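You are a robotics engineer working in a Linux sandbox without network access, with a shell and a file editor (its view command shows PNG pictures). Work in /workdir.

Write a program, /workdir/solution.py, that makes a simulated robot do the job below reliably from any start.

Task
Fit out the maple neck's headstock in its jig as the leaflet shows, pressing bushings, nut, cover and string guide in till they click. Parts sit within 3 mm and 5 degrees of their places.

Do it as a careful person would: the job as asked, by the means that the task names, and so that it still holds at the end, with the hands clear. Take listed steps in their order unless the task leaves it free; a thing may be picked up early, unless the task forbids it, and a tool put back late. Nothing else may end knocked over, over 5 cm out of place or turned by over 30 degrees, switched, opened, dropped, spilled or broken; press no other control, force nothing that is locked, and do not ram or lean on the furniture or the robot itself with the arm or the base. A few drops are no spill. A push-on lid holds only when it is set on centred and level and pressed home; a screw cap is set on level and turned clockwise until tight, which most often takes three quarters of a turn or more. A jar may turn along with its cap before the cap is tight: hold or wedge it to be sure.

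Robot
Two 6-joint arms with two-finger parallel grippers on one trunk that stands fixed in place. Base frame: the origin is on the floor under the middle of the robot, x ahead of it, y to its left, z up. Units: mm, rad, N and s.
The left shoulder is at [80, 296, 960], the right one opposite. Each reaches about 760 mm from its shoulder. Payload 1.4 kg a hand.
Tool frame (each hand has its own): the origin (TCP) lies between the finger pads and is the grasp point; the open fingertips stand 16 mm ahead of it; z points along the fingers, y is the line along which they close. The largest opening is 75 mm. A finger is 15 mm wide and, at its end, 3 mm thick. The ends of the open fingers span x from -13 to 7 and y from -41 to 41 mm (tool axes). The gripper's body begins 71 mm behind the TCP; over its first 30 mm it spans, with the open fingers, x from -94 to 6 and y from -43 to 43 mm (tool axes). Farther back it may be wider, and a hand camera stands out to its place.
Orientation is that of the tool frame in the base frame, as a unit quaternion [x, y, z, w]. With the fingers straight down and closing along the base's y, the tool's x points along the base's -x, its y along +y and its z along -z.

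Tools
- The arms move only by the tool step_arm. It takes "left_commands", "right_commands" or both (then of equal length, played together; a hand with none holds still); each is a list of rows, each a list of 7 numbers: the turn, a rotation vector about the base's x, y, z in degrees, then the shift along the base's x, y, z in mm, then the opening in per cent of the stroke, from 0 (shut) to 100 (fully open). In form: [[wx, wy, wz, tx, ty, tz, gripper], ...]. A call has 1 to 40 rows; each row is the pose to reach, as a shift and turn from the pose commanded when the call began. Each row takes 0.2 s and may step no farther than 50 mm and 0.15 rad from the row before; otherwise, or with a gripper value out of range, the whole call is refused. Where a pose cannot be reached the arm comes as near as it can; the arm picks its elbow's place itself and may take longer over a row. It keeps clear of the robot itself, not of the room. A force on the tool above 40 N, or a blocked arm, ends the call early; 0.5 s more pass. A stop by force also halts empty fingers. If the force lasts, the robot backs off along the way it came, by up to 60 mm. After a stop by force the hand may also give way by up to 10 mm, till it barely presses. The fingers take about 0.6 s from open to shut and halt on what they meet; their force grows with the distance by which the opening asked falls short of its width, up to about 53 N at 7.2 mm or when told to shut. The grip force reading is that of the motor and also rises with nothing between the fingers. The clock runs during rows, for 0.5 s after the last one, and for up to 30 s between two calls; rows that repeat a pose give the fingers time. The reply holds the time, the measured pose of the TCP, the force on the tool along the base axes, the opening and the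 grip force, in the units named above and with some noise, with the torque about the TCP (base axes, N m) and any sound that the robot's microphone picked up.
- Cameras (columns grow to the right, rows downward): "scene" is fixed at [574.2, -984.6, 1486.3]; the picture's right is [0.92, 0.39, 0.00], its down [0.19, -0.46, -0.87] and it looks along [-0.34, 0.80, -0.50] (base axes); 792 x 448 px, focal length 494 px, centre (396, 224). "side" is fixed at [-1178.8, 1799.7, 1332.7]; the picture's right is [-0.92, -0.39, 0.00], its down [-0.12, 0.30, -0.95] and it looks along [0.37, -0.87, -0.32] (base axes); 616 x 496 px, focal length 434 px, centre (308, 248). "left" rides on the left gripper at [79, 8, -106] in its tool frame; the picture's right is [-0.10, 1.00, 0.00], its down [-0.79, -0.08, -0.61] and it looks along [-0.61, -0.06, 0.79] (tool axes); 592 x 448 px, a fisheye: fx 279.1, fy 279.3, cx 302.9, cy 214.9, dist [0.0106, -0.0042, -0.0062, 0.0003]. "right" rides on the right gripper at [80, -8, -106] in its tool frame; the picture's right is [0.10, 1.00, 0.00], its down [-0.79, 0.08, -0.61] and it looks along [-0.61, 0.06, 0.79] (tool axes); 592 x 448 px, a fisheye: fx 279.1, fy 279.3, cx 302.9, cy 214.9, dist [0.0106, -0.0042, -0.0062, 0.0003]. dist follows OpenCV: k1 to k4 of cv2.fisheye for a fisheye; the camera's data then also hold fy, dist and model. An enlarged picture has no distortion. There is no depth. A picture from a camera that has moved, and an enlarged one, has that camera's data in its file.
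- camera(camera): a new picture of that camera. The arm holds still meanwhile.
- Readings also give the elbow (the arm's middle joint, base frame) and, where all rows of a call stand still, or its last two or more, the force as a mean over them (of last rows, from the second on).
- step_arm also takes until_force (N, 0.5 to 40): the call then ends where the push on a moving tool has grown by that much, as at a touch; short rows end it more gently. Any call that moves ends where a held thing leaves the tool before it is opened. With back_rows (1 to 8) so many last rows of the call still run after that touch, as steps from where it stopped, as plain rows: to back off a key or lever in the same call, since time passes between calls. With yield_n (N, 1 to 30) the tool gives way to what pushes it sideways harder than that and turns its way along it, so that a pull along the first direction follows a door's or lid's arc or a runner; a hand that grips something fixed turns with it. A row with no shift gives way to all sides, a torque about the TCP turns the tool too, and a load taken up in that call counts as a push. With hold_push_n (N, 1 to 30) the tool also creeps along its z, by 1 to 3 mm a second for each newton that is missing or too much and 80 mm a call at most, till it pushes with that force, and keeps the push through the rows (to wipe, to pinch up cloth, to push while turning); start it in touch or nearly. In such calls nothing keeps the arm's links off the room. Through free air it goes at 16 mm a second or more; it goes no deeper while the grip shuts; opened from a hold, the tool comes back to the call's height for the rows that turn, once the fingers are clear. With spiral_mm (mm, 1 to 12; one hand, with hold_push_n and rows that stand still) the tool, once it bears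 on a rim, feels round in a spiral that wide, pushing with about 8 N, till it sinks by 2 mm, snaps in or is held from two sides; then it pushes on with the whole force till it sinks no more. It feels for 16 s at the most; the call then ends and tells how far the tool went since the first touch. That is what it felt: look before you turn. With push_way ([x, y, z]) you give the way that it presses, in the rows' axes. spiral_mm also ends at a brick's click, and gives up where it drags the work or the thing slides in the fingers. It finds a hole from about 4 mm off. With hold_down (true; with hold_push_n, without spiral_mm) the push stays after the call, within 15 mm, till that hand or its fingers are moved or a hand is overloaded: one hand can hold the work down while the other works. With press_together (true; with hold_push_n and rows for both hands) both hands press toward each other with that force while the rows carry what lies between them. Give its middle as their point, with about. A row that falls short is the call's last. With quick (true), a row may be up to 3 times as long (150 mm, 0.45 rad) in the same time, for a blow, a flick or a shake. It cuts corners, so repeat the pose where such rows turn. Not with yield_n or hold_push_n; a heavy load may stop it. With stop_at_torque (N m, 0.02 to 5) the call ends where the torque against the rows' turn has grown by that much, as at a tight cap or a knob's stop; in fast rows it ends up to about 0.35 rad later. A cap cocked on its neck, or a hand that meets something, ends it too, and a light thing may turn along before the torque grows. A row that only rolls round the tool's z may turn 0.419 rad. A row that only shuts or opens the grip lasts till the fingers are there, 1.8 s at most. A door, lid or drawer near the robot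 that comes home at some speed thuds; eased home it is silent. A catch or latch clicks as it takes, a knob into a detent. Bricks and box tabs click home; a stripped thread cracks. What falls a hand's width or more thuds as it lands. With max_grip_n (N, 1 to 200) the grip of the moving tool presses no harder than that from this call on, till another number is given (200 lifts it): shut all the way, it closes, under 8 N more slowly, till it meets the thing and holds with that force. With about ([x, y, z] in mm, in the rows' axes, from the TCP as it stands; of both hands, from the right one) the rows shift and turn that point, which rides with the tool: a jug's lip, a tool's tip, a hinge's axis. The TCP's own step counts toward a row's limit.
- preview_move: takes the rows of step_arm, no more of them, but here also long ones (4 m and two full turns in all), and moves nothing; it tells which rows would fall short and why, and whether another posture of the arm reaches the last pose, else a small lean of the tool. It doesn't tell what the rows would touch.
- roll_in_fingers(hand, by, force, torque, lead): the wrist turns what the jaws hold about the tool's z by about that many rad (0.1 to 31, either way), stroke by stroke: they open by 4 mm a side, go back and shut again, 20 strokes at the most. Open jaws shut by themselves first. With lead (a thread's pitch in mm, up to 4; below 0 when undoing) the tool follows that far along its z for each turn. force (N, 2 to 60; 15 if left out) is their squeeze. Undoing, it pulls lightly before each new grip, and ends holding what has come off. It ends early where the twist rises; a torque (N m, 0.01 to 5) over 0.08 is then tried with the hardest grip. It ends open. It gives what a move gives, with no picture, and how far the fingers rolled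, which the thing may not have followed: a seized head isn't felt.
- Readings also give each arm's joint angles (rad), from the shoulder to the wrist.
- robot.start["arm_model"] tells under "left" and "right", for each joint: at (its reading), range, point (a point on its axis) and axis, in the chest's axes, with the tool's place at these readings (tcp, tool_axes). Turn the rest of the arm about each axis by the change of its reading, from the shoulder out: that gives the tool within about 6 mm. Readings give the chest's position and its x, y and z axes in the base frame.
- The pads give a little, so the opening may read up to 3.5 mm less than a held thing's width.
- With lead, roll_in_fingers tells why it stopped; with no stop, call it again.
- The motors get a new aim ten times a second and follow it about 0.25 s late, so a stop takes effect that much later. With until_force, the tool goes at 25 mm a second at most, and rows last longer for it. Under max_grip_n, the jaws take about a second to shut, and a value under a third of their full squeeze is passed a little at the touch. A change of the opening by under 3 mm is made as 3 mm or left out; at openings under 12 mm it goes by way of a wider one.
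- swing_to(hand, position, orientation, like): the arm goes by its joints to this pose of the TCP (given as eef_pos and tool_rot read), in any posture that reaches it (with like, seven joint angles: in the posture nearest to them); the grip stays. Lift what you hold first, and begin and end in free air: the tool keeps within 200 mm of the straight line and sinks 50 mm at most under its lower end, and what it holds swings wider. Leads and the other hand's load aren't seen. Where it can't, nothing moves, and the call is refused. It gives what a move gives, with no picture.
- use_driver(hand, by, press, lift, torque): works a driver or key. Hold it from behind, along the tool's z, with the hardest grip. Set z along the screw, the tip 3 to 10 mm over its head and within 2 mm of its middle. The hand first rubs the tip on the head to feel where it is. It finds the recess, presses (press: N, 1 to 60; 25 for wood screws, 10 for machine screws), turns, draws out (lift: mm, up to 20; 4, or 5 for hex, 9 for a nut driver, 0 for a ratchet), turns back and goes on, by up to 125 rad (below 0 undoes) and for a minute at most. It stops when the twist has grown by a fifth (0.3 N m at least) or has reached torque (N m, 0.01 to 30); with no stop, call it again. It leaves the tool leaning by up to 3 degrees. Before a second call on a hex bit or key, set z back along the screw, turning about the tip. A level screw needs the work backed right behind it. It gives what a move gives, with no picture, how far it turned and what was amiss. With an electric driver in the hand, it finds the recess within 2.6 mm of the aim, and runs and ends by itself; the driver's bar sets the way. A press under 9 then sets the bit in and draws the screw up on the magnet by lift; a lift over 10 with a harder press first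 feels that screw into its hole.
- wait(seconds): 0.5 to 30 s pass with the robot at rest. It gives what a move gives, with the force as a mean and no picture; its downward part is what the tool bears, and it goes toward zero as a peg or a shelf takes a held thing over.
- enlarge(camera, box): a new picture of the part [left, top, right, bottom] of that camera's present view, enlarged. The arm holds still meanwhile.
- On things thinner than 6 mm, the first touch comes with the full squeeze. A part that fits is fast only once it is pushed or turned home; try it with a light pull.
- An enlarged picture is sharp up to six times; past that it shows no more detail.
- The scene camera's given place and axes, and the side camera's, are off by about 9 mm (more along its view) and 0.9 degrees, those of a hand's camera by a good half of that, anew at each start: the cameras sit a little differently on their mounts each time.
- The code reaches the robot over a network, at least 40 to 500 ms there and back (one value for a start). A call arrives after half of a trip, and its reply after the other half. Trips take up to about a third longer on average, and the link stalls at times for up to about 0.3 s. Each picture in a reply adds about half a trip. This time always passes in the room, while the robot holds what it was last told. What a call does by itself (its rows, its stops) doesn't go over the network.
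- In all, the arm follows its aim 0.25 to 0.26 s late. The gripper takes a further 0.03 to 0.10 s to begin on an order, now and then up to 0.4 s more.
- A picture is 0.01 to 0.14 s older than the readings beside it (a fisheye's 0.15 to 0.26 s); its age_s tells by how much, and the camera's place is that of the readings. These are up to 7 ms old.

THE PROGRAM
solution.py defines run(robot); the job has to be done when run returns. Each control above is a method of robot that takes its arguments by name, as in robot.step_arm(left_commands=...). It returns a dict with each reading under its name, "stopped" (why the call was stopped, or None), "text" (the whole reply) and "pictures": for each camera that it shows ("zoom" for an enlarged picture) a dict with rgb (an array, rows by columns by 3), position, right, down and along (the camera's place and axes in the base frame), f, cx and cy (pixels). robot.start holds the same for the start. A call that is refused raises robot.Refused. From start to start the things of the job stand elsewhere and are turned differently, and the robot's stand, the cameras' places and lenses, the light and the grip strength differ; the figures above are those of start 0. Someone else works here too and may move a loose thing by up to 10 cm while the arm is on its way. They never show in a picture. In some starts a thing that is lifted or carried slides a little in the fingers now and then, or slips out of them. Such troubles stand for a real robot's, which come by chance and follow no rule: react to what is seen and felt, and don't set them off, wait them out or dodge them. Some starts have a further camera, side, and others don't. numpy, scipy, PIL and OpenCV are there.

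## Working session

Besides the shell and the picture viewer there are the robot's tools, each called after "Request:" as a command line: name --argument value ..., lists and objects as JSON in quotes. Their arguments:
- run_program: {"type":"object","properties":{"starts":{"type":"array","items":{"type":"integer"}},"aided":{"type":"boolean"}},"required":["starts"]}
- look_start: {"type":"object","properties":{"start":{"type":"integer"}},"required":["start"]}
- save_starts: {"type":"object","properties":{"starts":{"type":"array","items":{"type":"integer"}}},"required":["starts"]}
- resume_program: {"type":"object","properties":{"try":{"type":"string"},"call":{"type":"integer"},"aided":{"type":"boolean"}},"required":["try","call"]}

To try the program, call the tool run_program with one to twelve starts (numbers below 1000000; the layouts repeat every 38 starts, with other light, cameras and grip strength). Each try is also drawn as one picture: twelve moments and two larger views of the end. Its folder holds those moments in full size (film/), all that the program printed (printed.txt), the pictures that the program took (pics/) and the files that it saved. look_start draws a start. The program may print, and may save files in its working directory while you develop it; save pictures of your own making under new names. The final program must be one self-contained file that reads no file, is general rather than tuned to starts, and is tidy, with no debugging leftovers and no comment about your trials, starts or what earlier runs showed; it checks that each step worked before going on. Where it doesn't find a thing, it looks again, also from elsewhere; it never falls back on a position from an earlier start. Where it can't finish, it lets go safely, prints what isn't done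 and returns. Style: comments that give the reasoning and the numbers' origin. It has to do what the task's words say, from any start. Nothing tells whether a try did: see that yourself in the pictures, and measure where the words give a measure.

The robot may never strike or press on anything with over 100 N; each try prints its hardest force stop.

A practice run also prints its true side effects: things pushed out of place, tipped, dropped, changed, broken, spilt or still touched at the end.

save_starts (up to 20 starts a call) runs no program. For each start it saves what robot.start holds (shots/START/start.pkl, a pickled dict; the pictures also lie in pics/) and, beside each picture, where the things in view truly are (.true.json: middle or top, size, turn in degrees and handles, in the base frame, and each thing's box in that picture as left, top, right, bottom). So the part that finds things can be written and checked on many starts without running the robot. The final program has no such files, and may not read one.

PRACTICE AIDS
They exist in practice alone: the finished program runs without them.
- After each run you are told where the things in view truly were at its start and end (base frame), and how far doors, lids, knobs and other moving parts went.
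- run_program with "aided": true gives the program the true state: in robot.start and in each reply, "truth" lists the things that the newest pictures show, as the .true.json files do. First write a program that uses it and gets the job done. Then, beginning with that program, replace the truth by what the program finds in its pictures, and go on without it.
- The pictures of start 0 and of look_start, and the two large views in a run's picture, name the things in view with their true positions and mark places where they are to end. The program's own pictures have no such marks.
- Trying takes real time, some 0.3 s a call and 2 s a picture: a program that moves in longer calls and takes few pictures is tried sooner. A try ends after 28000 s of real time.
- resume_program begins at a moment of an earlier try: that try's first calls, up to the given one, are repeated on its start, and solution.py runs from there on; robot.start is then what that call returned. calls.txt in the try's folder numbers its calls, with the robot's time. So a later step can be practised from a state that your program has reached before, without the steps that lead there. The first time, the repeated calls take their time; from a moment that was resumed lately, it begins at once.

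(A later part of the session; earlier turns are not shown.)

```bash
cd /workdir; cat dev/src/c_vision.py dev/src/e_world.py
```

```text
# --------------------------------------------------------------------------- seeing

def to_pixels(lens, points):
    """Pixel places of points given in the camera's frame; (0, 0) is the first pixel's middle."""
    x, y, z = np.moveaxis(points, -1, 0)
    if 'dist' in lens:
        radius = np.hypot(x, y) + 1e-9
        angle = np.arctan2(radius, z)
        gain = angle * np.polyval(np.r_[lens['dist'][::-1], 1], angle ** 2) / radius
    else:
        gain = 1 / np.maximum(z, 1e-3)
    return np.stack([lens['cx'] + lens['f'] * gain * x, lens['cy'] + lens.get('fy', lens['f']) * gain * y], -1) - 0.5


def sample(image, pixels):
    return cv2.remap(image, pixels.astype('f4'), None, cv2.INTER_LINEAR)


def tones(rgb):
    """Lightness and yellowness as logarithms, which keep their contrast in a shadow."""
    return np.stack([np.log(rgb.mean(-1) + 40) * 1.4,
                     np.log((rgb[..., :2].mean(-1) + 12) / (rgb[..., 2] + 12)) * 1.2], -1)


class View:
    """A picture, the pose of the camera that took it, and the mask of its usable pixels."""

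    def __init__(self, picture, T):
        self.lens, self.T = picture, T
        self.rgb = cv2.GaussianBlur(picture['rgb'].astype('f4'), (0, 0), 0.7)
        self.uncover()

    def uncover(self):
        self.clear = np.zeros(self.rgb.shape[:2], 'u1')
        self.clear[4:-4, 4:-4] = 1

    def project(self, points):
        return to_pixels(self.lens, carry(inv(self.T), points))

    def cover(self, shape, T, margin=1.0, floor=-np.inf):
        """Rule out the pixels that a shape hides (above `floor`), and `margin` mm round them."""
        for solid in shape.solids:
            points = carry(T, solid.outline(carry(inv(T), self.T[:3, 3]), 3.0)[0])
            points = points[carry(inv(self.T), points)[:, 2] > 20]  # the rest lies far outside the picture
            if len(points) < 3 or points[:, 2].max() < floor:
                continue
            points[:, 2] = np.maximum(points[:, 2], floor)
            scale = self.lens['f'] / norm(points.mean(0) - self.T[:3, 3])
            outline = cv2.convexHull(np.clip(self.project(points), -9000, 9000).round().astype('i4'))
            cv2.fillConvexPoly(self.clear, outline, 0)
            cv2.polylines(self.clear, [outline], True, 0, int(2 * margin * scale) + 1)

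    def edges(self, shape, T, floor=-np.inf):
        """The shape's edges that should show here: points, tones, pixels, outward normals."""
        points, way, tone = shape.edges(carry(inv(T), self.T[:3, 3]))
        world = carry(T, points)
        pixels = self.project(world)
        along = unit(self.project(carry(T, points + 0.01 * way)) - pixels)
        keep = (sample(self.clear, np.clip(pixels, -9, 9000)[None])[0] > 0) & (world[:, 2] > floor)
        return points[keep], tone[keep], pixels[keep], along[keep][:, ::-1] * (-1, 1)


def find_edges(view, pixels, normals, tone, reach):
    """For each pixel, how far along its normal the nearest good edge lies, and how strong it is."""
    stride = np.maximum(reach / 12, 0.5)[:, None]
    offsets = np.arange(-16, 17) * stride
    line = pixels[:, None] + offsets[..., None] * normals[:, None]
    along = normals[:, None, ::-1] * (-1, 1) * np.maximum(stride, 0.8)[..., None]
    rgb = np.mean([sample(view.rgb, line + k * along) for k in range(-2, 3)], 0, float)
    # A logarithm would pull a blurred edge toward its dark side, so its tangent is used here.
    mean = rgb.mean(1, keepdims=True)
    profile = (tones(mean + 0.01 * (rgb - mean)) - tones(mean)) * 100
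    drop = (profile[:, :-4] + profile[:, 1:-3] - profile[:, 3:-1] - profile[:, 4:]) / 2
    plain = norm(drop)
    known = np.any(tone, axis=1)[:, None]
    strength = np.where(known, 0.75 * np.maximum((drop * tone[:, None]).sum(-1), 0) + 0.25 * plain, plain)
    strength *= sample(view.clear, line[:, 2:-2]) > 0
    left, middle, right = strength[:, :-2], strength[:, 1:-1], strength[:, 2:]
    peak = offsets[:, 3:-3] + 0.5 * stride * (left - right) / np.minimum(left + right - 2 * middle, -1e-6)
    merit = np.sqrt(middle) * (middle >= np.maximum(left, right)) * np.exp(-(peak / reach[:, None]) ** 2)
    pick = np.arange(len(pixels)), merit.argmax(1)
    return peak[pick], middle[pick] * (merit[pick] > 0)


class Fit:
    """A shape's pose from its edges in the views, starting at T, which is known to within `spread`.

    T: the pose found. info: what the pictures alone tell of it (inverse covariance of a nudge in
    the shape's frame). support: the share of the expected edges that are there. count: their number.
    """

    def __init__(self, shape, views, T, spread, reach=2.0, floor=-np.inf, frame=None):
        # `spread` holds in `frame`, if one is given. The 7th unknown: edges that all lie a little outside.
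        local = np.eye(4) if frame is None else inv(frame) @ T
        about = np.eye(7)
        about[:3, :3] = about[3:6, 3:6] = local[:3, :3]
        about[:3, 3:6] = np.cross(local[:3, 3], local[:3, :3].T).T
        prior = about.T @ np.diag(np.r_[spread, 0.1] ** -2.0) @ about
        self.T, self.info, self.support, self.count = T, np.zeros((6, 6)), 0.0, 0
        for radius in np.geomspace(reach, 0.5, 5).tolist() + [0.5]:
            rows = [self.measure(shape, view, radius, floor) for view in views]
            slope, miss, strength = (np.concatenate(column) for column in zip(*rows))
            if len(miss) < 8:
                return
            drift = np.r_[six_of(inv(T) @ self.T), 0]
            step = np.zeros(7)
            for _ in range(6):
                rest = miss - slope @ step
                # Edges are good to about 0.06 mm, but neighbours err alike: 40 count in full at most.
                weight = (strength / (strength + 0.08)) ** 2 / (1 + (3 * rest / radius) ** 2) ** 2
                weight *= min(1, 40 / len(miss)) / (0.06 * radius / 0.5) ** 2
                info = slope.T @ (slope * weight[:, None])
                step = np.linalg.solve(info + prior, slope.T @ (weight * miss) - prior @ drift)
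            self.T = self.T @ nudge(step)
        self.info = info[:6, :6] - np.outer(info[6, :6], info[6, :6]) / (info[6, 6] + prior[6, 6])
        self.support = np.mean((np.abs(miss - slope @ step) < 0.25) & (strength > 0.05))
        self.count = len(miss)

    def measure(self, shape, view, radius, floor):
        points, tone, pixels, normals = view.edges(shape, self.T, floor)
        if not len(points):
            return np.zeros((0, 7)), np.zeros(0), np.zeros(0)
        moved = view.project(carry(self.T, points[:, None] + 0.01 * np.eye(3))) - pixels[:, None]
        pull = (moved * normals[:, None]).sum(-1) / 0.01  # pixels along the normal for each mm
        scale = norm(pull)
        offset, strength = find_edges(view, pixels, normals, tone, np.maximum(radius * scale, 2.0))
        slope = np.c_[pull, np.cross(points, pull), scale] / scale[:, None]
        return slope, offset / scale, strength


def search(shape, view, poses, reach, grain=1.0, floor=-np.inf):
    """Slide the shape level, up to `reach` mm from each of the poses (which share one place).

    Gives the best pose and the share of the shape's edges that it explains. The picture is
    resampled on a level plane, `grain` mm a pixel, where sliding is a correlation.
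    """
    eye = view.T[:3, 3]
    drawn = []
    for T in poses:
        points, way, tone = shape.edges(carry(inv(T), eye))
        middle = np.array(view.clear.shape[::-1]) / 2
        keep = (np.abs(view.project(carry(T, points)) - middle) < 1.2 * middle).all(1)
        keep &= carry(T, points)[:, 2] > floor
        if keep.sum() < 8:
            return poses[0], 0.0
        drawn.append((carry(T, points[keep]), carry(T, (points + 0.01 * way)[keep]), tone[keep]))
    level = np.median(drawn[0][0][:, 2])

    def flatten(points):
        return (eye + (points - eye) * (level - eye[2]) / (points[:, 2:] - eye[2]))[:, :2] / grain

    every = flatten(np.vstack([d[0] for d in drawn]))
    low, pad = np.floor(every.min(0)).astype(int), int(reach / grain)
    size = np.ceil(every.max(0)).astype(int) - low + 1
    x, y = np.meshgrid(*(np.arange(a - pad, a + n + pad) * grain for a, n in zip(low, size)), indexing='ij')
    pixels = np.clip(view.project(np.dstack([x, y, np.full(x.shape, level)])), -9, 9000)
    blur = 0.4 * grain * view.lens['f'] / norm(drawn[0][0].mean(0) - eye)
    image = cv2.GaussianBlur(tones(sample(cv2.GaussianBlur(view.rgb, (0, 0), blur), pixels)), (0, 0), 1.0)
    clear = cv2.erode(sample(view.clear, pixels), np.ones((5, 5), 'u1')).astype('f4')
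    gx, gy = np.gradient(image, axis=(0, 1))
    # Every clear edge counts alike, so that a faint outline that fits beats a bright one that doesn't.
    gain = clear / np.sqrt((gx ** 2 + gy ** 2).sum(-1) + 0.04 ** 2)
    gx, gy = gx * gain[..., None], gy * gain[..., None]
    fields = [*np.moveaxis(np.dstack([gx, gy]), -1, 0), (gx ** 2 - gy ** 2).sum(-1), (2 * gx * gy).sum(-1), clear]
    best, found = -1.0, poses[0]
    for T, (points, ahead, tone) in zip(poses, drawn):
        place = flatten(points)
        tx, ty = unit(flatten(ahead) - place).T
        plain = ~np.any(tone, axis=1)
        weights = [*(-ty * tone.T), *(tx * tone.T), plain * (ty ** 2 - tx ** 2), plain * -2 * tx * ty, tx * 0 + 1]
        sums = []
        for field, weight in zip(fields, weights):
            stamp = np.zeros(size, 'f4')
            np.add.at(stamp, tuple((place.round().astype(int) - low).T), weight)
            sums.append(cv2.matchTemplate(field.astype('f4'), stamp, cv2.TM_CCORR) if weight.any() else 0)
        score = sum(sums[:-1]) / np.maximum(sums[-1], min(0.7 * len(place), 200))
        if score.max() > best:
            i, j = np.unravel_index(score.argmax(), score.shape)
            best, found = score.max(), shift((i - pad) * grain, (j - pad) * grain) @ T
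    return found, best


def spots(view, centre, reach, tone, size):
    """Places within `reach` of `centre`, at its height, where a patch under `size` mm has this tone."""
    x, y = np.meshgrid(*(np.arange(c - reach, c + reach) for c in centre[:2]), indexing='ij')
    places = np.dstack([x, y, np.full(x.shape, centre[2])])
    pixels = np.clip(view.project(places), -9, 9000)
    image = (tones(sample(view.rgb, pixels)) @ tone).astype('f4')
    clear = cv2.erode(sample(view.clear, pixels), np.ones((5, 5), 'u1')) > 0
    image[~clear] = np.median(image[clear]) if clear.any() else 0
    disc = cv2.getStructuringElement(cv2.MORPH_ELLIPSE, (size, size))
    image = cv2.GaussianBlur(cv2.morphologyEx(image, cv2.MORPH_TOPHAT, disc), (0, 0), size / 7)
    peaks = (image >= cv2.dilate(image, disc)) & (image > 0.12) & clear
    return places[peaks][np.argsort(-image[peaks])]

# --------------------------------------------------------------------------- things and their grips

TILTS, YAWS = np.arange(-50, 51, 5), np.arange(0, 360, 15)  # the grips that are considered, in degrees
ANY_WAY, EITHER_WAY, ONE_WAY = range(24), (0, 12), (0,)  # as indices into YAWS
DOWN = np.array([0.0, 0.0, -1.0])


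def around(point, radius):
    """The corners of an octahedron, to tell a camera which space to take in."""
    return np.asarray(point) + radius * np.vstack([np.eye(3), -np.eye(3)])


def turned(T, point, angles):
    """T turned about the vertical through `point`, by each of the angles (degrees)."""
    return [shift(*point) @ spin(z=angle) @ shift(*-np.asarray(point)) @ T for angle in angles]


def pinch(height, tips, tilt, yaw, lean=0.0):
    """The tool's pose that pinches the z axis at `height`, with the fingers' lowest edge at `tips`."""
    sine, cosine = np.sin(np.radians(tilt)), np.cos(np.radians(tilt))
    end, back, front = FINGER[0][:3]
    x = (back + front) / 2 + 4 * sine  # a tilted pad holds a flat thing near its lower corner
    z = end - (height - tips - max((front - x) * sine, (back - x) * sine)) / cosine
    return hand_at((0, 0, height), tilt, yaw, lean) @ shift(-x, 0, -z)


@functools.lru_cache(16)
def hand_points(opening):
    """Points on the hand in the tool's frame: fingers, palm, wrist motor and camera."""
    sections = np.array(FINGER)
    points = [*itertools.product((-94, -45, 8), (-48, 0, 48), [-60]), *itertools.product([-130], (-45, 45), [-180]),
              *around((86, 0, -115), 20)]
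    for z in (14.3, 7, -2, -12.4, -28, -46.7, -72):
        x0, x1, y0, y1 = (np.interp(-z, -sections[:, 0], column) for column in sections.T[1:])
        points += [(x, side * (opening / 2 + y), z) for x in np.linspace(x0, x1, 4) for y in (y0 - 4, y1) for side in (-1, 1)]
    return np.array(points)


@dataclasses.dataclass(eq=False)
class Kind:
    """A kind of loose part. Heights are in the part's own frame."""

    name: str
    shape: Shape
    tone: tuple  # its colour and
    size: int  # its breadth, for spotting it from afar
    width: float  # It is pinched where it is this wide,
    height: float  # at this height,
    tips: float  # with the fingers reaching down to here,
    grips: tuple  # and closing at one of these yaws.
    entry: float  # how far it goes into its hole
    over: float  # how far above its seat it first meets something: the hole's rim or the post's tip
    feet: list  # It enters with one of these points of its lower edge first,
    inside: float  # aimed this far inside the hole,
    tip: float  # tipped by so many degrees,
    sunk: float  # and has entered once it is this far down.
    press: float = None  # the opening of the fingers whose tips can press it home; None if it sits loose
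    round: bool = False

    def __post_init__(self):
        self.opening, self.top = self.width + 10, self.shape.points[:, 2].max()
        self.radius = norm(self.shape.points - (0, 0, self.height / 2)).max()
        self.grasps = np.array([[pinch(self.height, self.tips, tilt, yaw) for yaw in YAWS] for tilt in TILTS])
        self.barred = np.where(np.isin(range(len(YAWS)), self.grips), 0, np.inf)
        self.turns = ANY_WAY if self.round else ONE_WAY

    def ways(self, foot):
        """The level directions in which `foot` lies from the middle, and in which it slides to the hole's wall."""
        low = unit(np.array(foot) if self.round else np.sign(foot))
        return low, -low if self.over > self.entry else low  # a bore's wall lies outside its post

    def tipped(self, foot, inside, depth, tip):
        """The part's pose over its seat with `foot` so far inside the rim and below it, tipped by `tip` degrees."""
        low, way = self.ways(foot)
        place = foot - inside * way + (depth - self.over) * DOWN
        return shift(*place) @ spin(*tip * np.cross(low, DOWN)) @ shift(*-np.array(foot))


HEADS = Kind('machine head', HEAD, GOLD, 31, width=5.8, height=28, tips=20, grips=ANY_WAY, entry=5, over=5,
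             feet=oblong(0, 0, 0, 21.6, 17.6), inside=3.5, tip=8, sunk=3.0)
BUSHINGS = Kind('bushing', BUSHING, GOLD, 31, width=14.2, height=8.5, tips=4.8, grips=ANY_WAY, entry=6.1, over=19.1,
                feet=ring(0, 0, 0, 3.2, 6), inside=1.8, tip=12, sunk=4.0, press=8.5, round=True)
NUTS = Kind('nut', NUT, WHITE, 21, width=6, height=8.5, tips=6, grips=EITHER_WAY, entry=4.8, over=4.8,
            feet=[(0, 3, 0)], inside=2, tip=5, sunk=2.0, press=0)
COVERS = Kind('truss rod cover', COVER, BLACK, 45, width=30, height=9.2, tips=6.8, grips=EITHER_WAY, entry=7.2, over=7.2,
              feet=oblong(0, 0, 0, 8, 16), inside=3, tip=12, sunk=3.2, press=0)
GUIDES = Kind('string guide', GUIDE, STEEL, 21, width=12, height=15.5, tips=11, grips=ANY_WAY, entry=7.3, over=7.3,
              feet=ring(0, 0, 0, 2, 6), inside=1.6, tip=15, sunk=3.2, press=0, round=True)


class Thing:
    """A shape at pose T. A part also has a kind, and has no pose while it is lost or in a hand."""

    def __init__(self, shape, T=None, kind=None):
        self.shape, self.T, self.kind = shape, T, kind
        self.seat = None  # once it is fitted: its pose in the frame of the jig or the neck


class Landmark(Thing):
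    """A thing that lies level on the bench and whose pose is part of the calibration."""

    def __init__(self, calibration, shape, T):
        self.calibration, self.shape, self.name = calibration, shape, len(calibration.value)
        self.anchor = shift(T[0, 3], T[1, 3], BENCH) @ spin(z=yaw_of(T))
        calibration.add(self.name, np.zeros(6), (100, 100, 0.4, 0.0005, 0.001, 0.3))

    @property
    def T(self):
        return self.anchor @ nudge(self.calibration.value[self.name])

    def sighted(self, view, fit):
        """Feed a fit to the calibration. Gives how far off it stays, in standard deviations."""
        seen = inv(view.T) @ fit.T
        # What the arm's model leaves out: about 0.3 mm and 1.5 mrad at the fingertips.
        tips = inv(fit.T) @ view.tool
        spread = np.array([six_of(tips @ nudge(row) @ inv(tips)) for row in np.diag([0.3] * 3 + [0.0015] * 3)])
        covariance = np.linalg.inv(fit.info + np.diag([1e-4] * 3 + [1] * 3)) + spread.T @ spread
        return self.calibration.observe([view.arm.side, self.name],
                                        functools.partial(self.miss, view.arm, view.state, seen), covariance)

    def miss(self, arm, state, seen):
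        return six_of(inv(arm.camera(state) @ seen) @ self.T)


class Bench:
    """What is known to be where."""

    def __init__(self):
        self.neck = self.jig = self.rack = None
        self.parts = [Thing(kind.shape, kind=kind) for kind in [HEADS] * 6 + [BUSHINGS] * 6 + [NUTS, COVERS, GUIDES]]

    def all_of(self, kind):
        return [part for part in self.parts if part.kind is kind]

    def things(self, skip=None):
        return [thing for thing in [self.neck, self.jig, self.rack, *self.parts]
                if thing is not None and thing is not skip and thing.T is not None]

    @staticmethod
    def beside(points, T, body):
        """How far the points lie outside the footprint of a body at pose T (below 0: inside)."""
        ways = ring(0, 0, 0, 1, 16) @ spin(z=yaw_of(T))[:3, :3].T
        return (points @ ways.T - (carry(T, body) @ ways.T).max(0)).max(-1)

    def ground(self, place):
        """The height of the broad surface at a place: bench, rack, jig or neck."""
        return max([BENCH] + [carry(thing.T, body)[:, 2].max() for thing in self.things() if thing.shape.bulk
                              and thing not in self.parts for body in thing.shape.bulk
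                              if np.ptp(body[:, 0]) > 10 and self.beside(place, thing.T, body) < 0])

    def clearance(self, points, skip=None):
        """How clear the points are of everything: 1 stands for 6 mm beside a thing or 3 mm above it."""
        clear = (points[..., 2] - BENCH) / 3
        middle = points.reshape(-1, 3).mean(0)
        for thing in self.things(skip):
            for body in thing.shape.bulk:
                if self.beside(middle, thing.T, body) < 300:
                    above = (points[..., 2] - carry(thing.T, body)[:, 2].max()) / 3
                    low = above < 1
                    clear[low] = np.minimum(clear[low], np.maximum(above[low], self.beside(points[low], thing.T, body) / 6))
        return clear

    def mask(self, view, skip=None):
        """Rule out what the hand and the known parts (but one) hide in a view."""
        hide_fingers(view)
        for part in self.parts:
            if part is not skip and part.T is not None and norm(part.T[:3, 3] - view.T[:3, 3]) < 700:
                view.cover(part.shape, part.T, 1.0, self.ground(part.T[:3, 3]))
        return view

    def free_spots(self):
        """Places on the bare bench, between its front edge and the jig, where a part can be set down."""
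        spots = carry(self.jig.T, list(itertools.product(range(-215, -80, 25), range(-130, 400, 25), [0])))
        room = np.min([self.beside(spots, thing.T, body) for thing in self.things() for body in thing.shape.bulk], 0)
        return spots[room > min(50, room.max() - 5)]


def locate(shape, view, T, point, reach, swing, heights=(0,)):
    """Find a flat landmark near pose T: within `reach` mm at `point`, and `swing` degrees."""
    guesses = []
    for height in heights:
        poses = turned(raised(T, height), point, np.linspace(-swing, swing, 2 * int(swing / 1.5) + 1))
        guesses.append(search(shape, view, poses, reach, 1.5 if reach > 30 else 1.0))
    fits = [Fit(shape, [view], guess, (10, 10, 10, 0.06, 0.06, 0.06), 3.5 if len(heights) > 1 else 2.0, frame=shift(*point))
            for guess, _ in sorted(guesses, key=lambda guess: -guess[1])[:2]]
    return max(fits, key=lambda fit: fit.support)


def recognise(kind, view, poses, reach, floor):
    """The fit of a part that stands within `reach` mm of one of the poses, as high up as they do."""
    guess, _ = search(kind.shape, view, poses, reach, 0.6, floor)
    level, eye = carry(guess, kind.shape.points)[:, 2].min(), view.T[:3, 3]
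    roll = 0.001 if kind.round else 0.1
    fit = Fit(kind.shape, [view], guess, (3, 3, 1, 0.1, 0.1, roll), 2.0, floor)
    # One picture tells the direction of a part well and its distance badly, so it is slid along
    # the line of sight till it rests on its ground. A slight lean is taken for noise.
    T = fit.T
    leaning = lean_of(T) > 5
    if not leaning:
        middle = shift(z=kind.height / 2)
        T = shift(*(T @ middle)[:3, 3]) @ spin(z=yaw_of(T)) @ inv(middle)
    ray = T[:3, 3] - eye
    T = shift(*ray * (level - carry(T, kind.shape.points)[:, 2].min()) / ray[2]) @ T
    lean = 0.05 if leaning else 0.003
    return Fit(kind.shape, [view], T, (2, 2, 0.1, lean, lean, roll), 1.0, floor, frame=shift(*T[:3, 3]))


def vantage(arm, point, back, tilt=5, yaw=0):
    """A pose in reach, as near as can be to the one asked, that shows the point clear of the fingers."""
    grid = np.array(list(itertools.product(range(0, 55, 5), range(-90, 91, 10))))
    aside = shift(0.325 * (106 + back) - 79, 0, -back)  # the point lies 18 degrees off the fingers' direction
    poses = np.array([hand_at(point, *angles) @ aside for angles in grid])
    cost = np.where(arm.room(poses) > 0.1, np.abs(grid - (tilt, yaw)) @ (1, 0.3), np.inf)
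    if np.isinf(cost.min()):
        raise Failure(f'the {arm.side} arm cannot look at {np.round(point)}')
    return poses[cost.argmin()]


# --------------------------------------------------------------------------- choosing grips

CRUISE = BENCH + 72  # the tallest things in the way are the posts in the jig, 56 mm high


def awkwardness(bench, arm, part, tools, height):
    """How near each tool pose is to the arm's stops and to things other than the part; inf if it won't do."""
    room = np.minimum(arm.room(tools), arm.room(raised(tools, max(0, CRUISE - height) + 10)))
    clear = np.zeros(room.shape)
    if room.max() > 0.04:
        reached = tools[room > 0.04]
        points = hand_points(part.kind.opening) @ np.swapaxes(reached[:, :3, :3], 1, 2) + reached[:, None, :3, 3]
        clear[room > 0.04] = bench.clearance(points, part).min(1)
    return np.where(clear > 0.15, 3 * np.maximum(0, 1 - room / 0.25) ** 2 + 3 * np.maximum(0, 1 - clear) ** 2, np.inf)


def grip_costs(bench, arm, part, T):
    """For each of the kind's grips, how bad it is with the part at T."""
    tools = T @ part.kind.grasps
    tilt = np.degrees(np.arcsin(-tools[..., 2, 0]))  # a level camera judges distance badly
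    lean = np.degrees(np.arcsin(tools[..., 2, 1]))
    facing = np.cross(tools[..., :3, 1], (0, 0, 1))[..., :2] @ unit(T[:2, 3] - arm.pivots[0, :2])  # 1: straight out
    cost = awkwardness(bench, arm, part, tools, T[2, 3]) + ((tilt - 5) / 40) ** 2 + (lean / 25) ** 2 + 0.15 * (1 - facing)
    return np.where(tools[..., 2, 2] < -0.5, cost, np.inf)


def entry_costs(bench, arm, part, seat, grasps):
    """For each of the kind's feet and each grasp, how awkward the tipped entry is."""
    kind = part.kind
    return np.array([awkwardness(bench, arm, part, seat @ kind.tipped(foot, kind.inside, 0, kind.tip) @ grasps, seat[2, 3])
                     for foot in kind.feet])


def seat_costs(bench, arm, part, seat):
    """For each of the kind's grips, how bad it is for bringing the part into its seat."""
    kind = part.kind
    upright = grip_costs(bench, arm, part, raised(seat, 3 + max(0, kind.entry - kind.tips)))
    return upright + 0.5 * entry_costs(bench, arm, part, seat, kind.grasps).min(0) + kind.barred


def match(take, put, turns):
    """The cheapest grip that serves at both ends of a move: its cost, the part's turn, its index."""
    total = take + np.array([np.roll(put, -turn, 1) for turn in turns])
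    turn, *index = np.unravel_index(total.argmin(), total.shape)
    return total.min(), turns[turn], tuple(index)


def next_move(bench, arms, part, seat, end):
    """The next move that takes a part toward its seat: cost, arm, grasp, goal, and whether that is the seat.

    Only the first arm reaches the seats, at the costs `end`. A part that it can't bring there in one go is first
    set down on the bench, by either arm, where and how it suits.
    """
    kind, first = part.kind, arms[0]
    take = {arm: grip_costs(bench, arm, part, part.T) + kind.barred for arm in arms}
    cost, turn, index = match(take[first], end, kind.turns)
    moves = [(cost, first, kind.grasps[index], seat @ spin(z=YAWS[turn]), True)]
    detour = 1.2  # the cost of handling it twice
    if cost > detour + end.min() and kind is not GUIDES:  # the guide doesn't stand on its pin
        spots = bench.free_spots()
        for arm in (arm for arm in arms if take[arm].min() < np.inf):
            reach = np.max([np.abs(norm(spots[:, :2] - a.pivots[0, :2]) - 380) for a in (first, arm)], 0)
            for spot in spots[np.argsort(reach + 0.1 * norm(spots - part.T[:3, 3]))[:6:3]]:
                there = {a: grip_costs(bench, a, part, shift(*spot)) for a in {first, arm}}
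                for turn in ANY_WAY:
                    onward = match(np.roll(there[first], -turn, 1) + kind.barred, end, kind.turns)[0]
                    cost, _, index = match(take[arm], there[arm], [turn])
                    moves.append((cost + onward + detour, arm, kind.grasps[index], shift(*spot) @ spin(z=YAWS[turn]), False))
    return min(moves, key=lambda move: move[0])
```

```bash
cd /workdir; cat dev/src/f_job.py dev/src/g_hands.py
```

```text
# --------------------------------------------------------------------------- finding things

class Eyes:
    """Calibrates the arms and keeps the picture of the bench up to date."""

    # Views (tilt, yaw, distance) that differ enough to tell an arm's errors apart.
    ROUND = ((25, -40, 90), (0, 50, 80), (30, 0, 70), (15, 80, 80), (10, -80, 80))

    def __init__(self, robot):
        self.calibration, self.bench = Calibration(), Bench()
        self.arms = self.right, self.left = [Arm(robot, side, self.calibration) for side in ('right', 'left')]
        self.busy = []  # the arms that are out over the bench

    @staticmethod
    def rest_pose(arm):
        return hand_at((300, np.sign(arm.pivots[0, 1]) * 400, 950))

    def park(self, keep=None):
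        for arm in self.busy:
            if arm is not keep:
                arm.travel(self.rest_pose(arm), CRUISE + 18)
        self.busy = [keep] if keep else []

    def go(self, arm, goal, hang=18.0):
        """Take the hand to a pose, over everything on the bench; `hang` mm hang below its TCP."""
        self.park(arm)
        arm.travel(goal, CRUISE + hang)

    def find(self, arm, shape, guess, point, reach, swing):
        """Make a landmark of the shape, whose `point` is within about `reach` mm of where `guess` puts it."""
        for aside in ((0, 0), (0, 90), (-60, -90), (80, 0), (60, 180), (60, -180)):
            T = shift(*aside) @ guess
            self.go(arm, vantage(arm, carry(T, point), 200, 10))
            view = self.bench.mask(hide_fingers(arm.look(), 8))
            T, _ = search(shape, view, turned(T, carry(T, point), np.arange(-swing, swing + 1, 1.5)), reach, 2.0)
            place = carry(T, point)
            try:
                self.go(arm, vantage(arm, place, 150))
            except Failure:
                continue
            view = self.bench.mask(hide_fingers(arm.look(around(place, 120)), 8))
            fit = locate(shape, view, T, place, 40, 6, range(-24, 25, 8))
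            print('find', s6(fit.T), fit.support, fit.count)  # DEV
            if fit.support > 0.68 and fit.count > 100:
                landmark = Landmark(self.calibration, shape, fit.T)
                landmark.sighted(view, fit)
                return landmark
        raise Failure('a thing that the job needs is not to be found')

    def sight(self, arm, landmark, point, tilt, yaw, back, shape=None, doubt=15):
        """Improve the calibration by one more view of a landmark, which may seem `doubt` mm off."""
        place = carry(landmark.T, point)
        self.go(arm, vantage(arm, place, back, tilt, yaw))
        view = self.bench.mask(hide_fingers(arm.look(around(place, 65 + doubt)), 8))
        fit = locate(shape or landmark.shape, view, landmark.T, place, doubt, 3 if doubt < 30 else 6,
                     (0,) if doubt < 30 else range(-24, 25, 8))
        good = fit.support > 0.68 and fit.count > 60
        off = carry(fit.T, point) - place  # DEV
        chi = landmark.sighted(view, fit) if good else -1
        print('sight', arm.side, point, tilt, yaw, off, '%.2f %d chi %.1f' % (fit.support, fit.count, chi))  # DEV
        return good and chi < 10

    def study_neck(self, arm, places):
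        """Sight the neck from all round, at these places along it. False if it has gone from its place."""
        missed = 0
        for view, y in zip(itertools.cycle(self.ROUND), places):
            seen = self.sight(arm, self.bench.neck, (0, y, HEADSTOCK if y < NUT_END else FRETBOARD), *view)
            missed = 0 if seen else missed + 1
            if missed == 2:
                return False
        return True

    def find_neck(self, guess, swing):
        for _ in range(3):
            self.bench.neck = self.find(self.right, NECK, guess, (0, 20, HEADSTOCK), 220, swing)
            if self.study_neck(self.right, (20, 20, 80, 100, 20, 260)):
                return
            guess, swing = self.bench.neck.T, 30
        raise Failure('the neck is not made out')

    def calibrate(self):
        bench, right, left = self.bench, self.right, self.left
        for arm in self.arms:
            arm.swing(arm.angles(self.rest_pose(arm)))
        # The headstock lies in front of the right arm, the jig some 200 mm behind it.
        self.find_neck(shift(350, -250, BENCH), 12)
        bench.jig = self.find(right, JIG, shift(*carry(bench.neck.T, (200, 0, 0))), (0, 0, PLATE), 180, 6)
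        for view in ((35, -35, 80), (30, 40, 80), (30, 0, 50), (10, 0, 70)):
            self.sight(right, bench.jig, (0, 0, PLATE), *view)
        self.sight_fingers(right, (-130, 0, 0))
        for _ in range(3):
            if (any(self.sight(left, bench.neck, (0, y, FRETBOARD), 5, 0, 150, doubt=45) for y in (500, 460))
                    and self.study_neck(left, (500, 480, 430, 400, 480, 260))):
                break
            self.find_neck(bench.neck.T, 30)
        else:
            raise Failure("the left camera does not make out the neck")
        self.sight_fingers(left, (-160, 400, 0))
        for view in ((15, 0, 90), (30, -30, 80)):
            self.sight(left, bench.jig, (0, 538, 42), *view, shape=CRADLE)
        bench.rack = Landmark(self.calibration, RACK, bench.jig.T @ RACK_BY_JIG)
        if not any([self.sight(left, bench.rack, (0, y, RACK_TOP), 5, 0, 110, doubt=6) for y in (210, -55)]):
            bench.rack = self.find(left, RACK, bench.rack.T, (0, 80, RACK_TOP), 120, 6)

    def sight_fingers(self, arm, place):
        """Sight the fingertips against the bench, near a place given in the jig's frame."""
        for step in range(5):
            self.go(arm, hand_at(raised(self.bench.jig.T @ shift(*place), 130)[:3, 3] + (-25 * step, 30 * step, 0), 5))
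            fit = arm.sight_fingers()
            print('fingers', s6(fit.T), fit.support)  # DEV
            if fit.support > 0.6:
                return
        raise Failure(f'the {arm.side} camera does not make out its fingers')

    def examine(self, arm, part, poses, reach):
        """Look for the part within `reach` mm of the poses. If it is there, it gets its new pose."""
        kind, place = part.kind, poses[0][:3, 3]
        view = self.bench.mask(arm.look(around(place + (0, 0, kind.height / 2), kind.radius + reach)), part)
        return self.read(view, part, poses, reach)

    def read(self, view, part, poses, reach):
        fit = recognise(part.kind, view, poses, reach, self.bench.ground(poses[0][:3, 3]) + 0.7)
        print('   see', part.kind.name, s6(fit.T), '%.2f %d' % (fit.support, fit.count))  # DEV
        if fit.support > 0.6 and fit.count > 40:
            part.T = fit.T
            return True
        return False

    def lost(self, kind):
        return [part for part in self.bench.all_of(kind) if part.T is None]

    def scan(self, arm, centre, kind, reach=220):
        """From high up, zoom in on each spot near `centre` that has the kind's colour."""
        bench = self.bench
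        self.go(arm, vantage(arm, centre, 220))
        view = bench.mask(arm.look())
        places = spots(view, centre + (0, 0, 12), reach, kind.tone, kind.size)
        print('scan', arm.side, centre, len(places))  # DEV
        for place in places[:12]:
            if not self.lost(kind):
                return
            if all(norm(part.T[:3, 3] - place) > 22 for part in bench.parts if part.T is not None):
                T = shift(*place[:2], bench.ground(place))
                self.examine(arm, self.lost(kind)[0], turned(T, place, [0] if kind.round else range(0, 360, 10)), 20)

    def hunt(self, kind, near):
        """Search the bench for the lost parts of a kind, beginning near a place."""
        grid = carry(self.bench.jig.T, list(itertools.product((-110, -210, 20), (-60, 140, 320, 500), [0])))
        for centre in [near, *sorted(grid, key=lambda centre: norm(centre - near))]:
            if not self.lost(kind):
                return
            arm = min(self.arms, key=lambda arm: norm(centre - arm.pivots[0]))
            self.scan(arm, np.r_[centre[:2], BENCH], kind)

    def survey(self):
        """Find all the parts: those of the rack at their places there, the machine heads on the bench."""
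        bench, left = self.bench, self.left
        places = [(NUTS, -78, RACK_TOP), (GUIDES, -42, 4), (COVERS, 0, 8)] + [(BUSHINGS, y, RACK_TOP) for _, y in PINS]
        for first in range(0, len(places), 3):
            self.go(left, vantage(left, carry(bench.rack.T, (0, places[first + 1][1], RACK_TOP)), 90))
            for kind, y, z in places[first:first + 3]:
                T = bench.rack.T @ shift(0, y, z)
                self.examine(left, self.lost(kind)[0], turned(T, T[:3, 3], [0] if kind.round else range(-15, 16, 5)), 18)
        self.hunt(HEADS, carry(bench.jig.T, (-100, 40, 0)))
        for kind, y, _ in places[:4]:
            self.hunt(kind, carry(bench.rack.T, (0, y, 0)))

# --------------------------------------------------------------------------- handling

class Hands(Eyes):
    """Picks parts up, puts them down and fits them."""

    def pick(self, arm, part, grasp):
        """Take a part. False if it lies otherwise than was thought, so that the grip must be chosen anew."""
        kind, thought = part.kind, part.T
        arm.opening = kind.opening
        self.go(arm, raised(part.T @ grasp, kind.top - kind.tips + 25))
        if not self.examine(arm, part, turned(part.T, part.T[:3, 3], [0] if kind.round else (0, -8, 8)), 10):
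            raise Failure(f'the {kind.name} is no longer where it was')
        moved = gap(thought, part.T)
        if norm(moved[:3]) > 5 or norm(moved[3:]) > 0.1:
            return False
        goal, point = part.T @ grasp, carry(inv(grasp), (0, 0, kind.height))
        arm.move(raised(goal, kind.top - kind.tips + 3), 12)
        arm.land(goal, point, (1.4, (kind.height - kind.tips) / 4))
        miss = carry(inv(arm.tool()) @ goal, point) - point
        arm.grip(0)
        arm.held, part.T = shift(miss[0], 0, miss[2]) @ inv(grasp), None  # closing has centred it between the fingers
        print('   grip', miss, arm.width)  # DEV
        self.check_hold(arm, kind)
        arm.move(raised(arm.tool(), 14), 4)
        return True

    @staticmethod
    def check_hold(arm, kind):
        if not -3.5 < arm.width - kind.width < 1.0:  # the pads give
            raise Failure(f'the {kind.name} is not in the fingers')

    def carry_to(self, arm, kind, goal):
        self.go(arm, goal @ inv(arm.held), max(18, (arm.tool()[:3, :3] @ arm.held[:3, 3]) @ DOWN))
        self.check_hold(arm, kind)

    def regard(self, arm, kind):
        """See how the part sits in the fingers. Gives the view, with that part masked."""
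        view = self.bench.mask(arm.look(around(carry(arm.tool() @ arm.held, (0, 0, 0)), 48)))
        T, pinched = view.tool @ arm.held, shift(z=kind.height)
        roll = 0.001 if kind.round else 0.05

        def fit_from(start, spread):
            fit = Fit(kind.shape, [view], start, spread, 2.5, frame=start @ pinched)
            return Fit(kind.shape, [view], fit.T, spread, 1.0, frame=fit.T @ pinched)

        # One picture can't tell a shift along the fingers from one across them. The height of the
        # grip is known well, unless the part has slid down since.
        fit = fit_from(T, (2, 2, 0.15, 0.06, 0.06, roll))
        print('   held', s6(inv(T @ pinched) @ fit.T @ pinched), '%.2f %d' % (fit.support, fit.count))  # DEV
        if fit.support < 0.7 or norm((fit.T @ pinched - T @ pinched)[:3, 3]) > 2.5:
            slid = [fit_from(raised(T, -drop), (0.6, 0.6, 3, 0.12, 0.12, 2 * roll)) for drop in (0, 3, 6, 9)]
            fit = max([fit] + slid, key=lambda other: other.support - 0.08 * (other is fit))
            print('   SLID', s6(inv(T @ pinched) @ fit.T @ pinched), '%.2f %d' % (fit.support, fit.count))  # DEV
        if fit.support > 0.5:
            arm.held = inv(view.tool) @ fit.T
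        return view

    def let_go(self, arm, part):
        """Open the fingers round a part that stands, and back off upward."""
        kind = part.kind
        arm.ease()
        part.T = arm.tool() @ arm.held
        arm.grip(kind.opening)
        arm.held = None
        arm.move(raised(arm.tool(), kind.top - kind.tips + 25), 8)

    def set_down(self, arm, part, goal):
        kind = part.kind
        self.carry_to(arm, kind, raised(goal, 15))
        self.regard(arm, kind)
        arm.push(raised(goal, 3) @ inv(arm.held), (0, 0, 0), arm.held[:3, 3])
        arm.push(goal @ inv(arm.held), 2 * DOWN, arm.held[:3, 3], 3)
        self.let_go(arm, part)
        part.T = shift(*part.T[:2, 3] - goal[:2, 3]) @ goal

    def aim(self, arm, kind, base, seat):
        """From one picture: the held part's place in the fingers, its seat, and where it must enter."""
        view = self.regard(arm, kind)
        view.cover(kind.shape, view.tool @ arm.held)
        fit = Fit(base.shape, [view], base.T, (1.5, 1.5, 0.6, 0.004, 0.004, 0.005), 3.0)
        print('   base', s6(inv(base.T) @ fit.T), '%.2f %d' % (fit.support, fit.count))  # DEV
        seen = fit.T if fit.support > 0.5 else base.T
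        goal = seen @ seat
        if kind is not BUSHINGS:
            return goal, goal
        head = min(self.bench.all_of(HEADS), key=lambda head: norm((head.T - goal)[:3, 3]))
        view.uncover()
        self.bench.mask(view, head).cover(kind.shape, view.tool @ arm.held)
        post = seen @ inv(base.T) @ head.T
        fit = Fit(POST, [view], post, (0.7, 0.7, 0.1, 0.002, 0.002, 0.001), 1.5, seen[2, 3] + HEADSTOCK + 0.5)
        print('   post', s6(inv(post) @ fit.T)[:3], '%.2f %d' % (fit.support, fit.count))  # DEV
        tip = carry(fit.T if fit.support > 0.6 and fit.count > 30 else post, (0, 0, HEADS.top))
        return goal, shift(*(tip - goal[:3, 3])[:2]) @ goal

    @staticmethod
    def height_over(arm, goal):
        return (inv(goal) @ arm.tool() @ arm.held)[2, 3]

    @staticmethod
    def enter(arm, kind, goal, foot):
        """Bring a peg into its hole as one does by feel: tipped, so that `foot`, a point of its edge, is lowest.

        That point dips into the hole from some mm off and is slid against the hole's wall, which
        lines the peg up. Then the peg is set upright and sinks. A bushing goes onto its post the
        same way, with the edge of its bore. The forces (N) are just enough to move the parts,
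        which slide easily, past the joints' friction.
        """
        point, way = carry(arm.held, foot), goal[:3, :3] @ kind.ways(foot)[1]

        def tool(inside, depth, tip):
            return goal @ kind.tipped(foot, inside, depth, tip) @ inv(arm.held)

        def tell(name):  # DEV
            T = inv(goal) @ arm.tool() @ arm.held  # DEV
            print('   %-6s' % name, carry(T, foot) - foot - (0, 0, kind.over), s6(T)[3:])  # DEV

        arm.land(tool(kind.inside, -2, kind.tip), point, (kind.inside / 2, 1.5))
        tell('land')  # DEV
        gap_left = (carry(arm.tool(), point) - carry(tool(0, 1, 0), point))[2]
        arm.push(raised(arm.tool(), -gap_left), 1.2 * DOWN, point, 3)
        tell('touch')  # DEV
        arm.push(tool(0, 2, kind.tip), 2 * DOWN + 1.6 * way, point)
        tell('slide')  # DEV
        arm.push(tool(0, 3, 0), 3 * DOWN + 1.1 * way, point, 5)
        tell('right')  # DEV
        arm.push(tool(0, 5, 0), 4 * DOWN, point, 3)
        tell('sink')  # DEV

    def thread(self, arm, goal):
        """Bring a bushing down its post and into the hole, pushing the post to the hole's middle if need be."""
        point, entry = arm.held[:3, 3], BUSHINGS.entry
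        arm.push(raised(goal, entry - 2) @ inv(arm.held), 2.5 * DOWN, point, 5)
        for way in ring(0, 0, 0, 1, 5)[[0, 2, 4, 1, 3]]:
            print('   thread', s6(inv(goal) @ arm.tool() @ arm.held))  # DEV
            if self.height_over(arm, goal) < entry - 2.5:
                break
            arm.push(raised(goal, entry - 3) @ inv(arm.held), 3 * DOWN + 2 * way, point, 3)
        arm.push(goal @ inv(arm.held), 5 * DOWN, point, 3)
        print('   thread', s6(inv(goal) @ arm.tool() @ arm.held))  # DEV
        return self.height_over(arm, goal) < entry - 2

    def insert(self, arm, part, base, seat):
        """Put the held part into its seat, which is given in the base's frame, and let go of it."""
        kind = part.kind
        costs = entry_costs(self.bench, arm, part, base.T @ seat, inv(arm.held)[None])[:, 0]
        feet = [kind.feet[k] for k in np.argsort(costs) if costs[k] <= costs.min() + 1]
        for foot in itertools.islice(itertools.cycle(feet), 12):
            self.carry_to(arm, kind, raised(base.T @ seat, kind.over + 13))
            goal, start = self.aim(arm, kind, base, seat)
            arm.clicked = False
            self.enter(arm, kind, start, foot)
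            self.check_hold(arm, kind)
            depth = kind.over - self.height_over(arm, goal)
            if depth < kind.sunk:
                # It rests on the rim, which tells its height in the fingers. The arm gives by 1 mm under this push.
                arm.held = arm.held @ shift(z=0.7 * np.clip(depth - 1, -2, 2))
            elif kind is not BUSHINGS or self.thread(arm, goal):
                return self.let_go(arm, part)
            arm.move(raised(goal, kind.over + 6) @ inv(arm.held), 4)
        raise Failure(f'the {kind.name} does not go in')

    @staticmethod
    def press(arm, kind, seat):
        """With the fingertips, press a part that stands in its hole, harder and harder till it clicks."""
        tool, (end, back, front) = arm.tool(), FINGER[0][:3]
        point = np.array([(back + front) / 2 - np.clip(tool[2, 0] / 0.15, -1, 1) * 4.5, 0, end])  # their lower end
        goal = shift(*carry(seat, (0, 0, kind.top + 2)) - carry(tool, point)) @ tool  # it stands out by about 2 mm
        arm.grip(kind.opening if kind.press else 0)
        arm.land(raised(goal, 4), point, (1.0, 1.8))
        arm.grip(kind.press)
        arm.push(raised(arm.tool(), goal[2, 3] - arm.tool()[2, 3]), 2 * DOWN, point, 3)
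        touch = arm.tool()
        for force in range(9, 34, 4):  # push fits take up to 30 N; at 40 N the robot stops
            if not arm.clicked:
                arm.push(raised(arm.tool(), -1.5), force * DOWN, point, 3)
                print('   press', force, carry(arm.tool(), point) - carry(goal, point), arm.clicked)  # DEV
        arm.push(touch, DOWN, point, 3)
        arm.move(raised(goal, 28), 8)
        arm.grip(kind.opening)

    def lined_up(self, arm, base, point, size):
        """A view of a point of the base, its pose corrected by how the base itself shows in it."""
        view = self.bench.mask(arm.look(around(carry(base.T, point), size)))
        fit = Fit(base.shape, [view], base.T, (2, 2, 0.5, 0.003, 0.003, 0.005), 3.0)
        print('   line', s6(inv(base.T) @ fit.T), '%.2f %d' % (fit.support, fit.count))  # DEV
        view.error = base.T @ inv(fit.T) if fit.support > 0.5 else np.eye(4)
        view.T, view.tool = view.error @ view.T, view.error @ view.tool
        return view

    def is_seated(self, views, part, seat):
        """Whether the views show the part within 2 mm and 4 degrees of its seat. If so, it gets that pose."""
        kind = part.kind
        for view in views:
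            view.uncover()
            self.bench.mask(view, part)
        spread = (0.7, 0.7, 0.3 * len(views), 0.015, 0.015, 0.001 if kind.round else 0.03)
        fit = Fit(kind.shape, views, seat, spread, 1.5, seat[2, 3] + kind.entry + 0.7)
        off = six_of(inv(seat) @ fit.T)
        print('   seated', kind.name, s6(inv(seat) @ fit.T), '%.2f %d' % (fit.support, fit.count))  # DEV
        if fit.support > 0.55 and norm(off[:3]) < 2 and norm(off[3:]) < 0.07:
            part.T = seat @ shift(*off[:2])
            return True
        return False

    def install(self, kind, base, seat):
        """Fit one part of the kind, whatever befalls it on the way."""
        bench, goal, mishap = self.bench, base.T @ seat, f'no {kind.name} is to be found'
        for _ in range(12):
            loose = [part for part in bench.all_of(kind) if part.seat is None and part.T is not None]
            if not loose:
                break
            there = [part for part in loose if norm((part.T - goal)[:3, 3]) < 25]  # one in the way comes first
            costs = seat_costs(bench, self.right, there[0] if there else Thing(kind.shape, kind=kind), goal)
            moves = {part: next_move(bench, self.arms, part, goal, costs) for part in there or loose}
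            part = min(moves, key=lambda part: moves[part][0])
            cost, arm, grasp, end, last = moves[part]
            print('move', kind.name, s6(part.T), 'cost %.2f' % cost, arm.side, s6(end), last, 'tilt %.0f' % lean_of(grasp @ spin(y=180)))  # DEV
            if np.isinf(cost):
                raise Failure(f'the {kind.name} lies where the hands cannot take it')
            try:
                if not self.pick(arm, part, grasp):
                    continue
                if not last:
                    self.set_down(arm, part, end)
                    continue
                self.insert(arm, part, base, inv(base.T) @ end)
                for _ in range(2):
                    if kind.press is not None and not arm.clicked:
                        view = self.lined_up(arm, base, seat[:3, 3], 48)
                        self.press(arm, kind, inv(view.error) @ end)
                seen = self.is_seated([self.lined_up(arm, base, seat[:3, 3], 48)], part, end)
                if seen if kind.press is None else arm.clicked:
                    part.T, part.seat = part.T if seen else end, inv(base.T) @ end
                    return
                raise Failure(f'the {kind.name} is not home')
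            except Failure as failure:
                mishap = str(failure)
                print('MISHAP', mishap)  # DEV
                self.recover(arm, part)
        raise Failure(mishap)

    def recover(self, arm, part):
        """After a mishap: put down what the hand still holds, raise it, and look for the part."""
        kind, place = part.kind, arm.tool()[:3, 3]
        if arm.held is not None and arm.width > 1:
            arm.move(raised(arm.tool(), 25), 5)
            spot = min(self.bench.free_spots(), key=lambda spot: abs(norm(spot - arm.pivots[0]) - 400))
            self.set_down(arm, part, shift(*spot) @ spin(z=yaw_of(arm.tool() @ arm.held)))
            return
        arm.held, part.T = None, None
        arm.move(raised(arm.tool(), 30), 8)
        arm.grip(kind.opening)
        self.hunt(kind, place)
```

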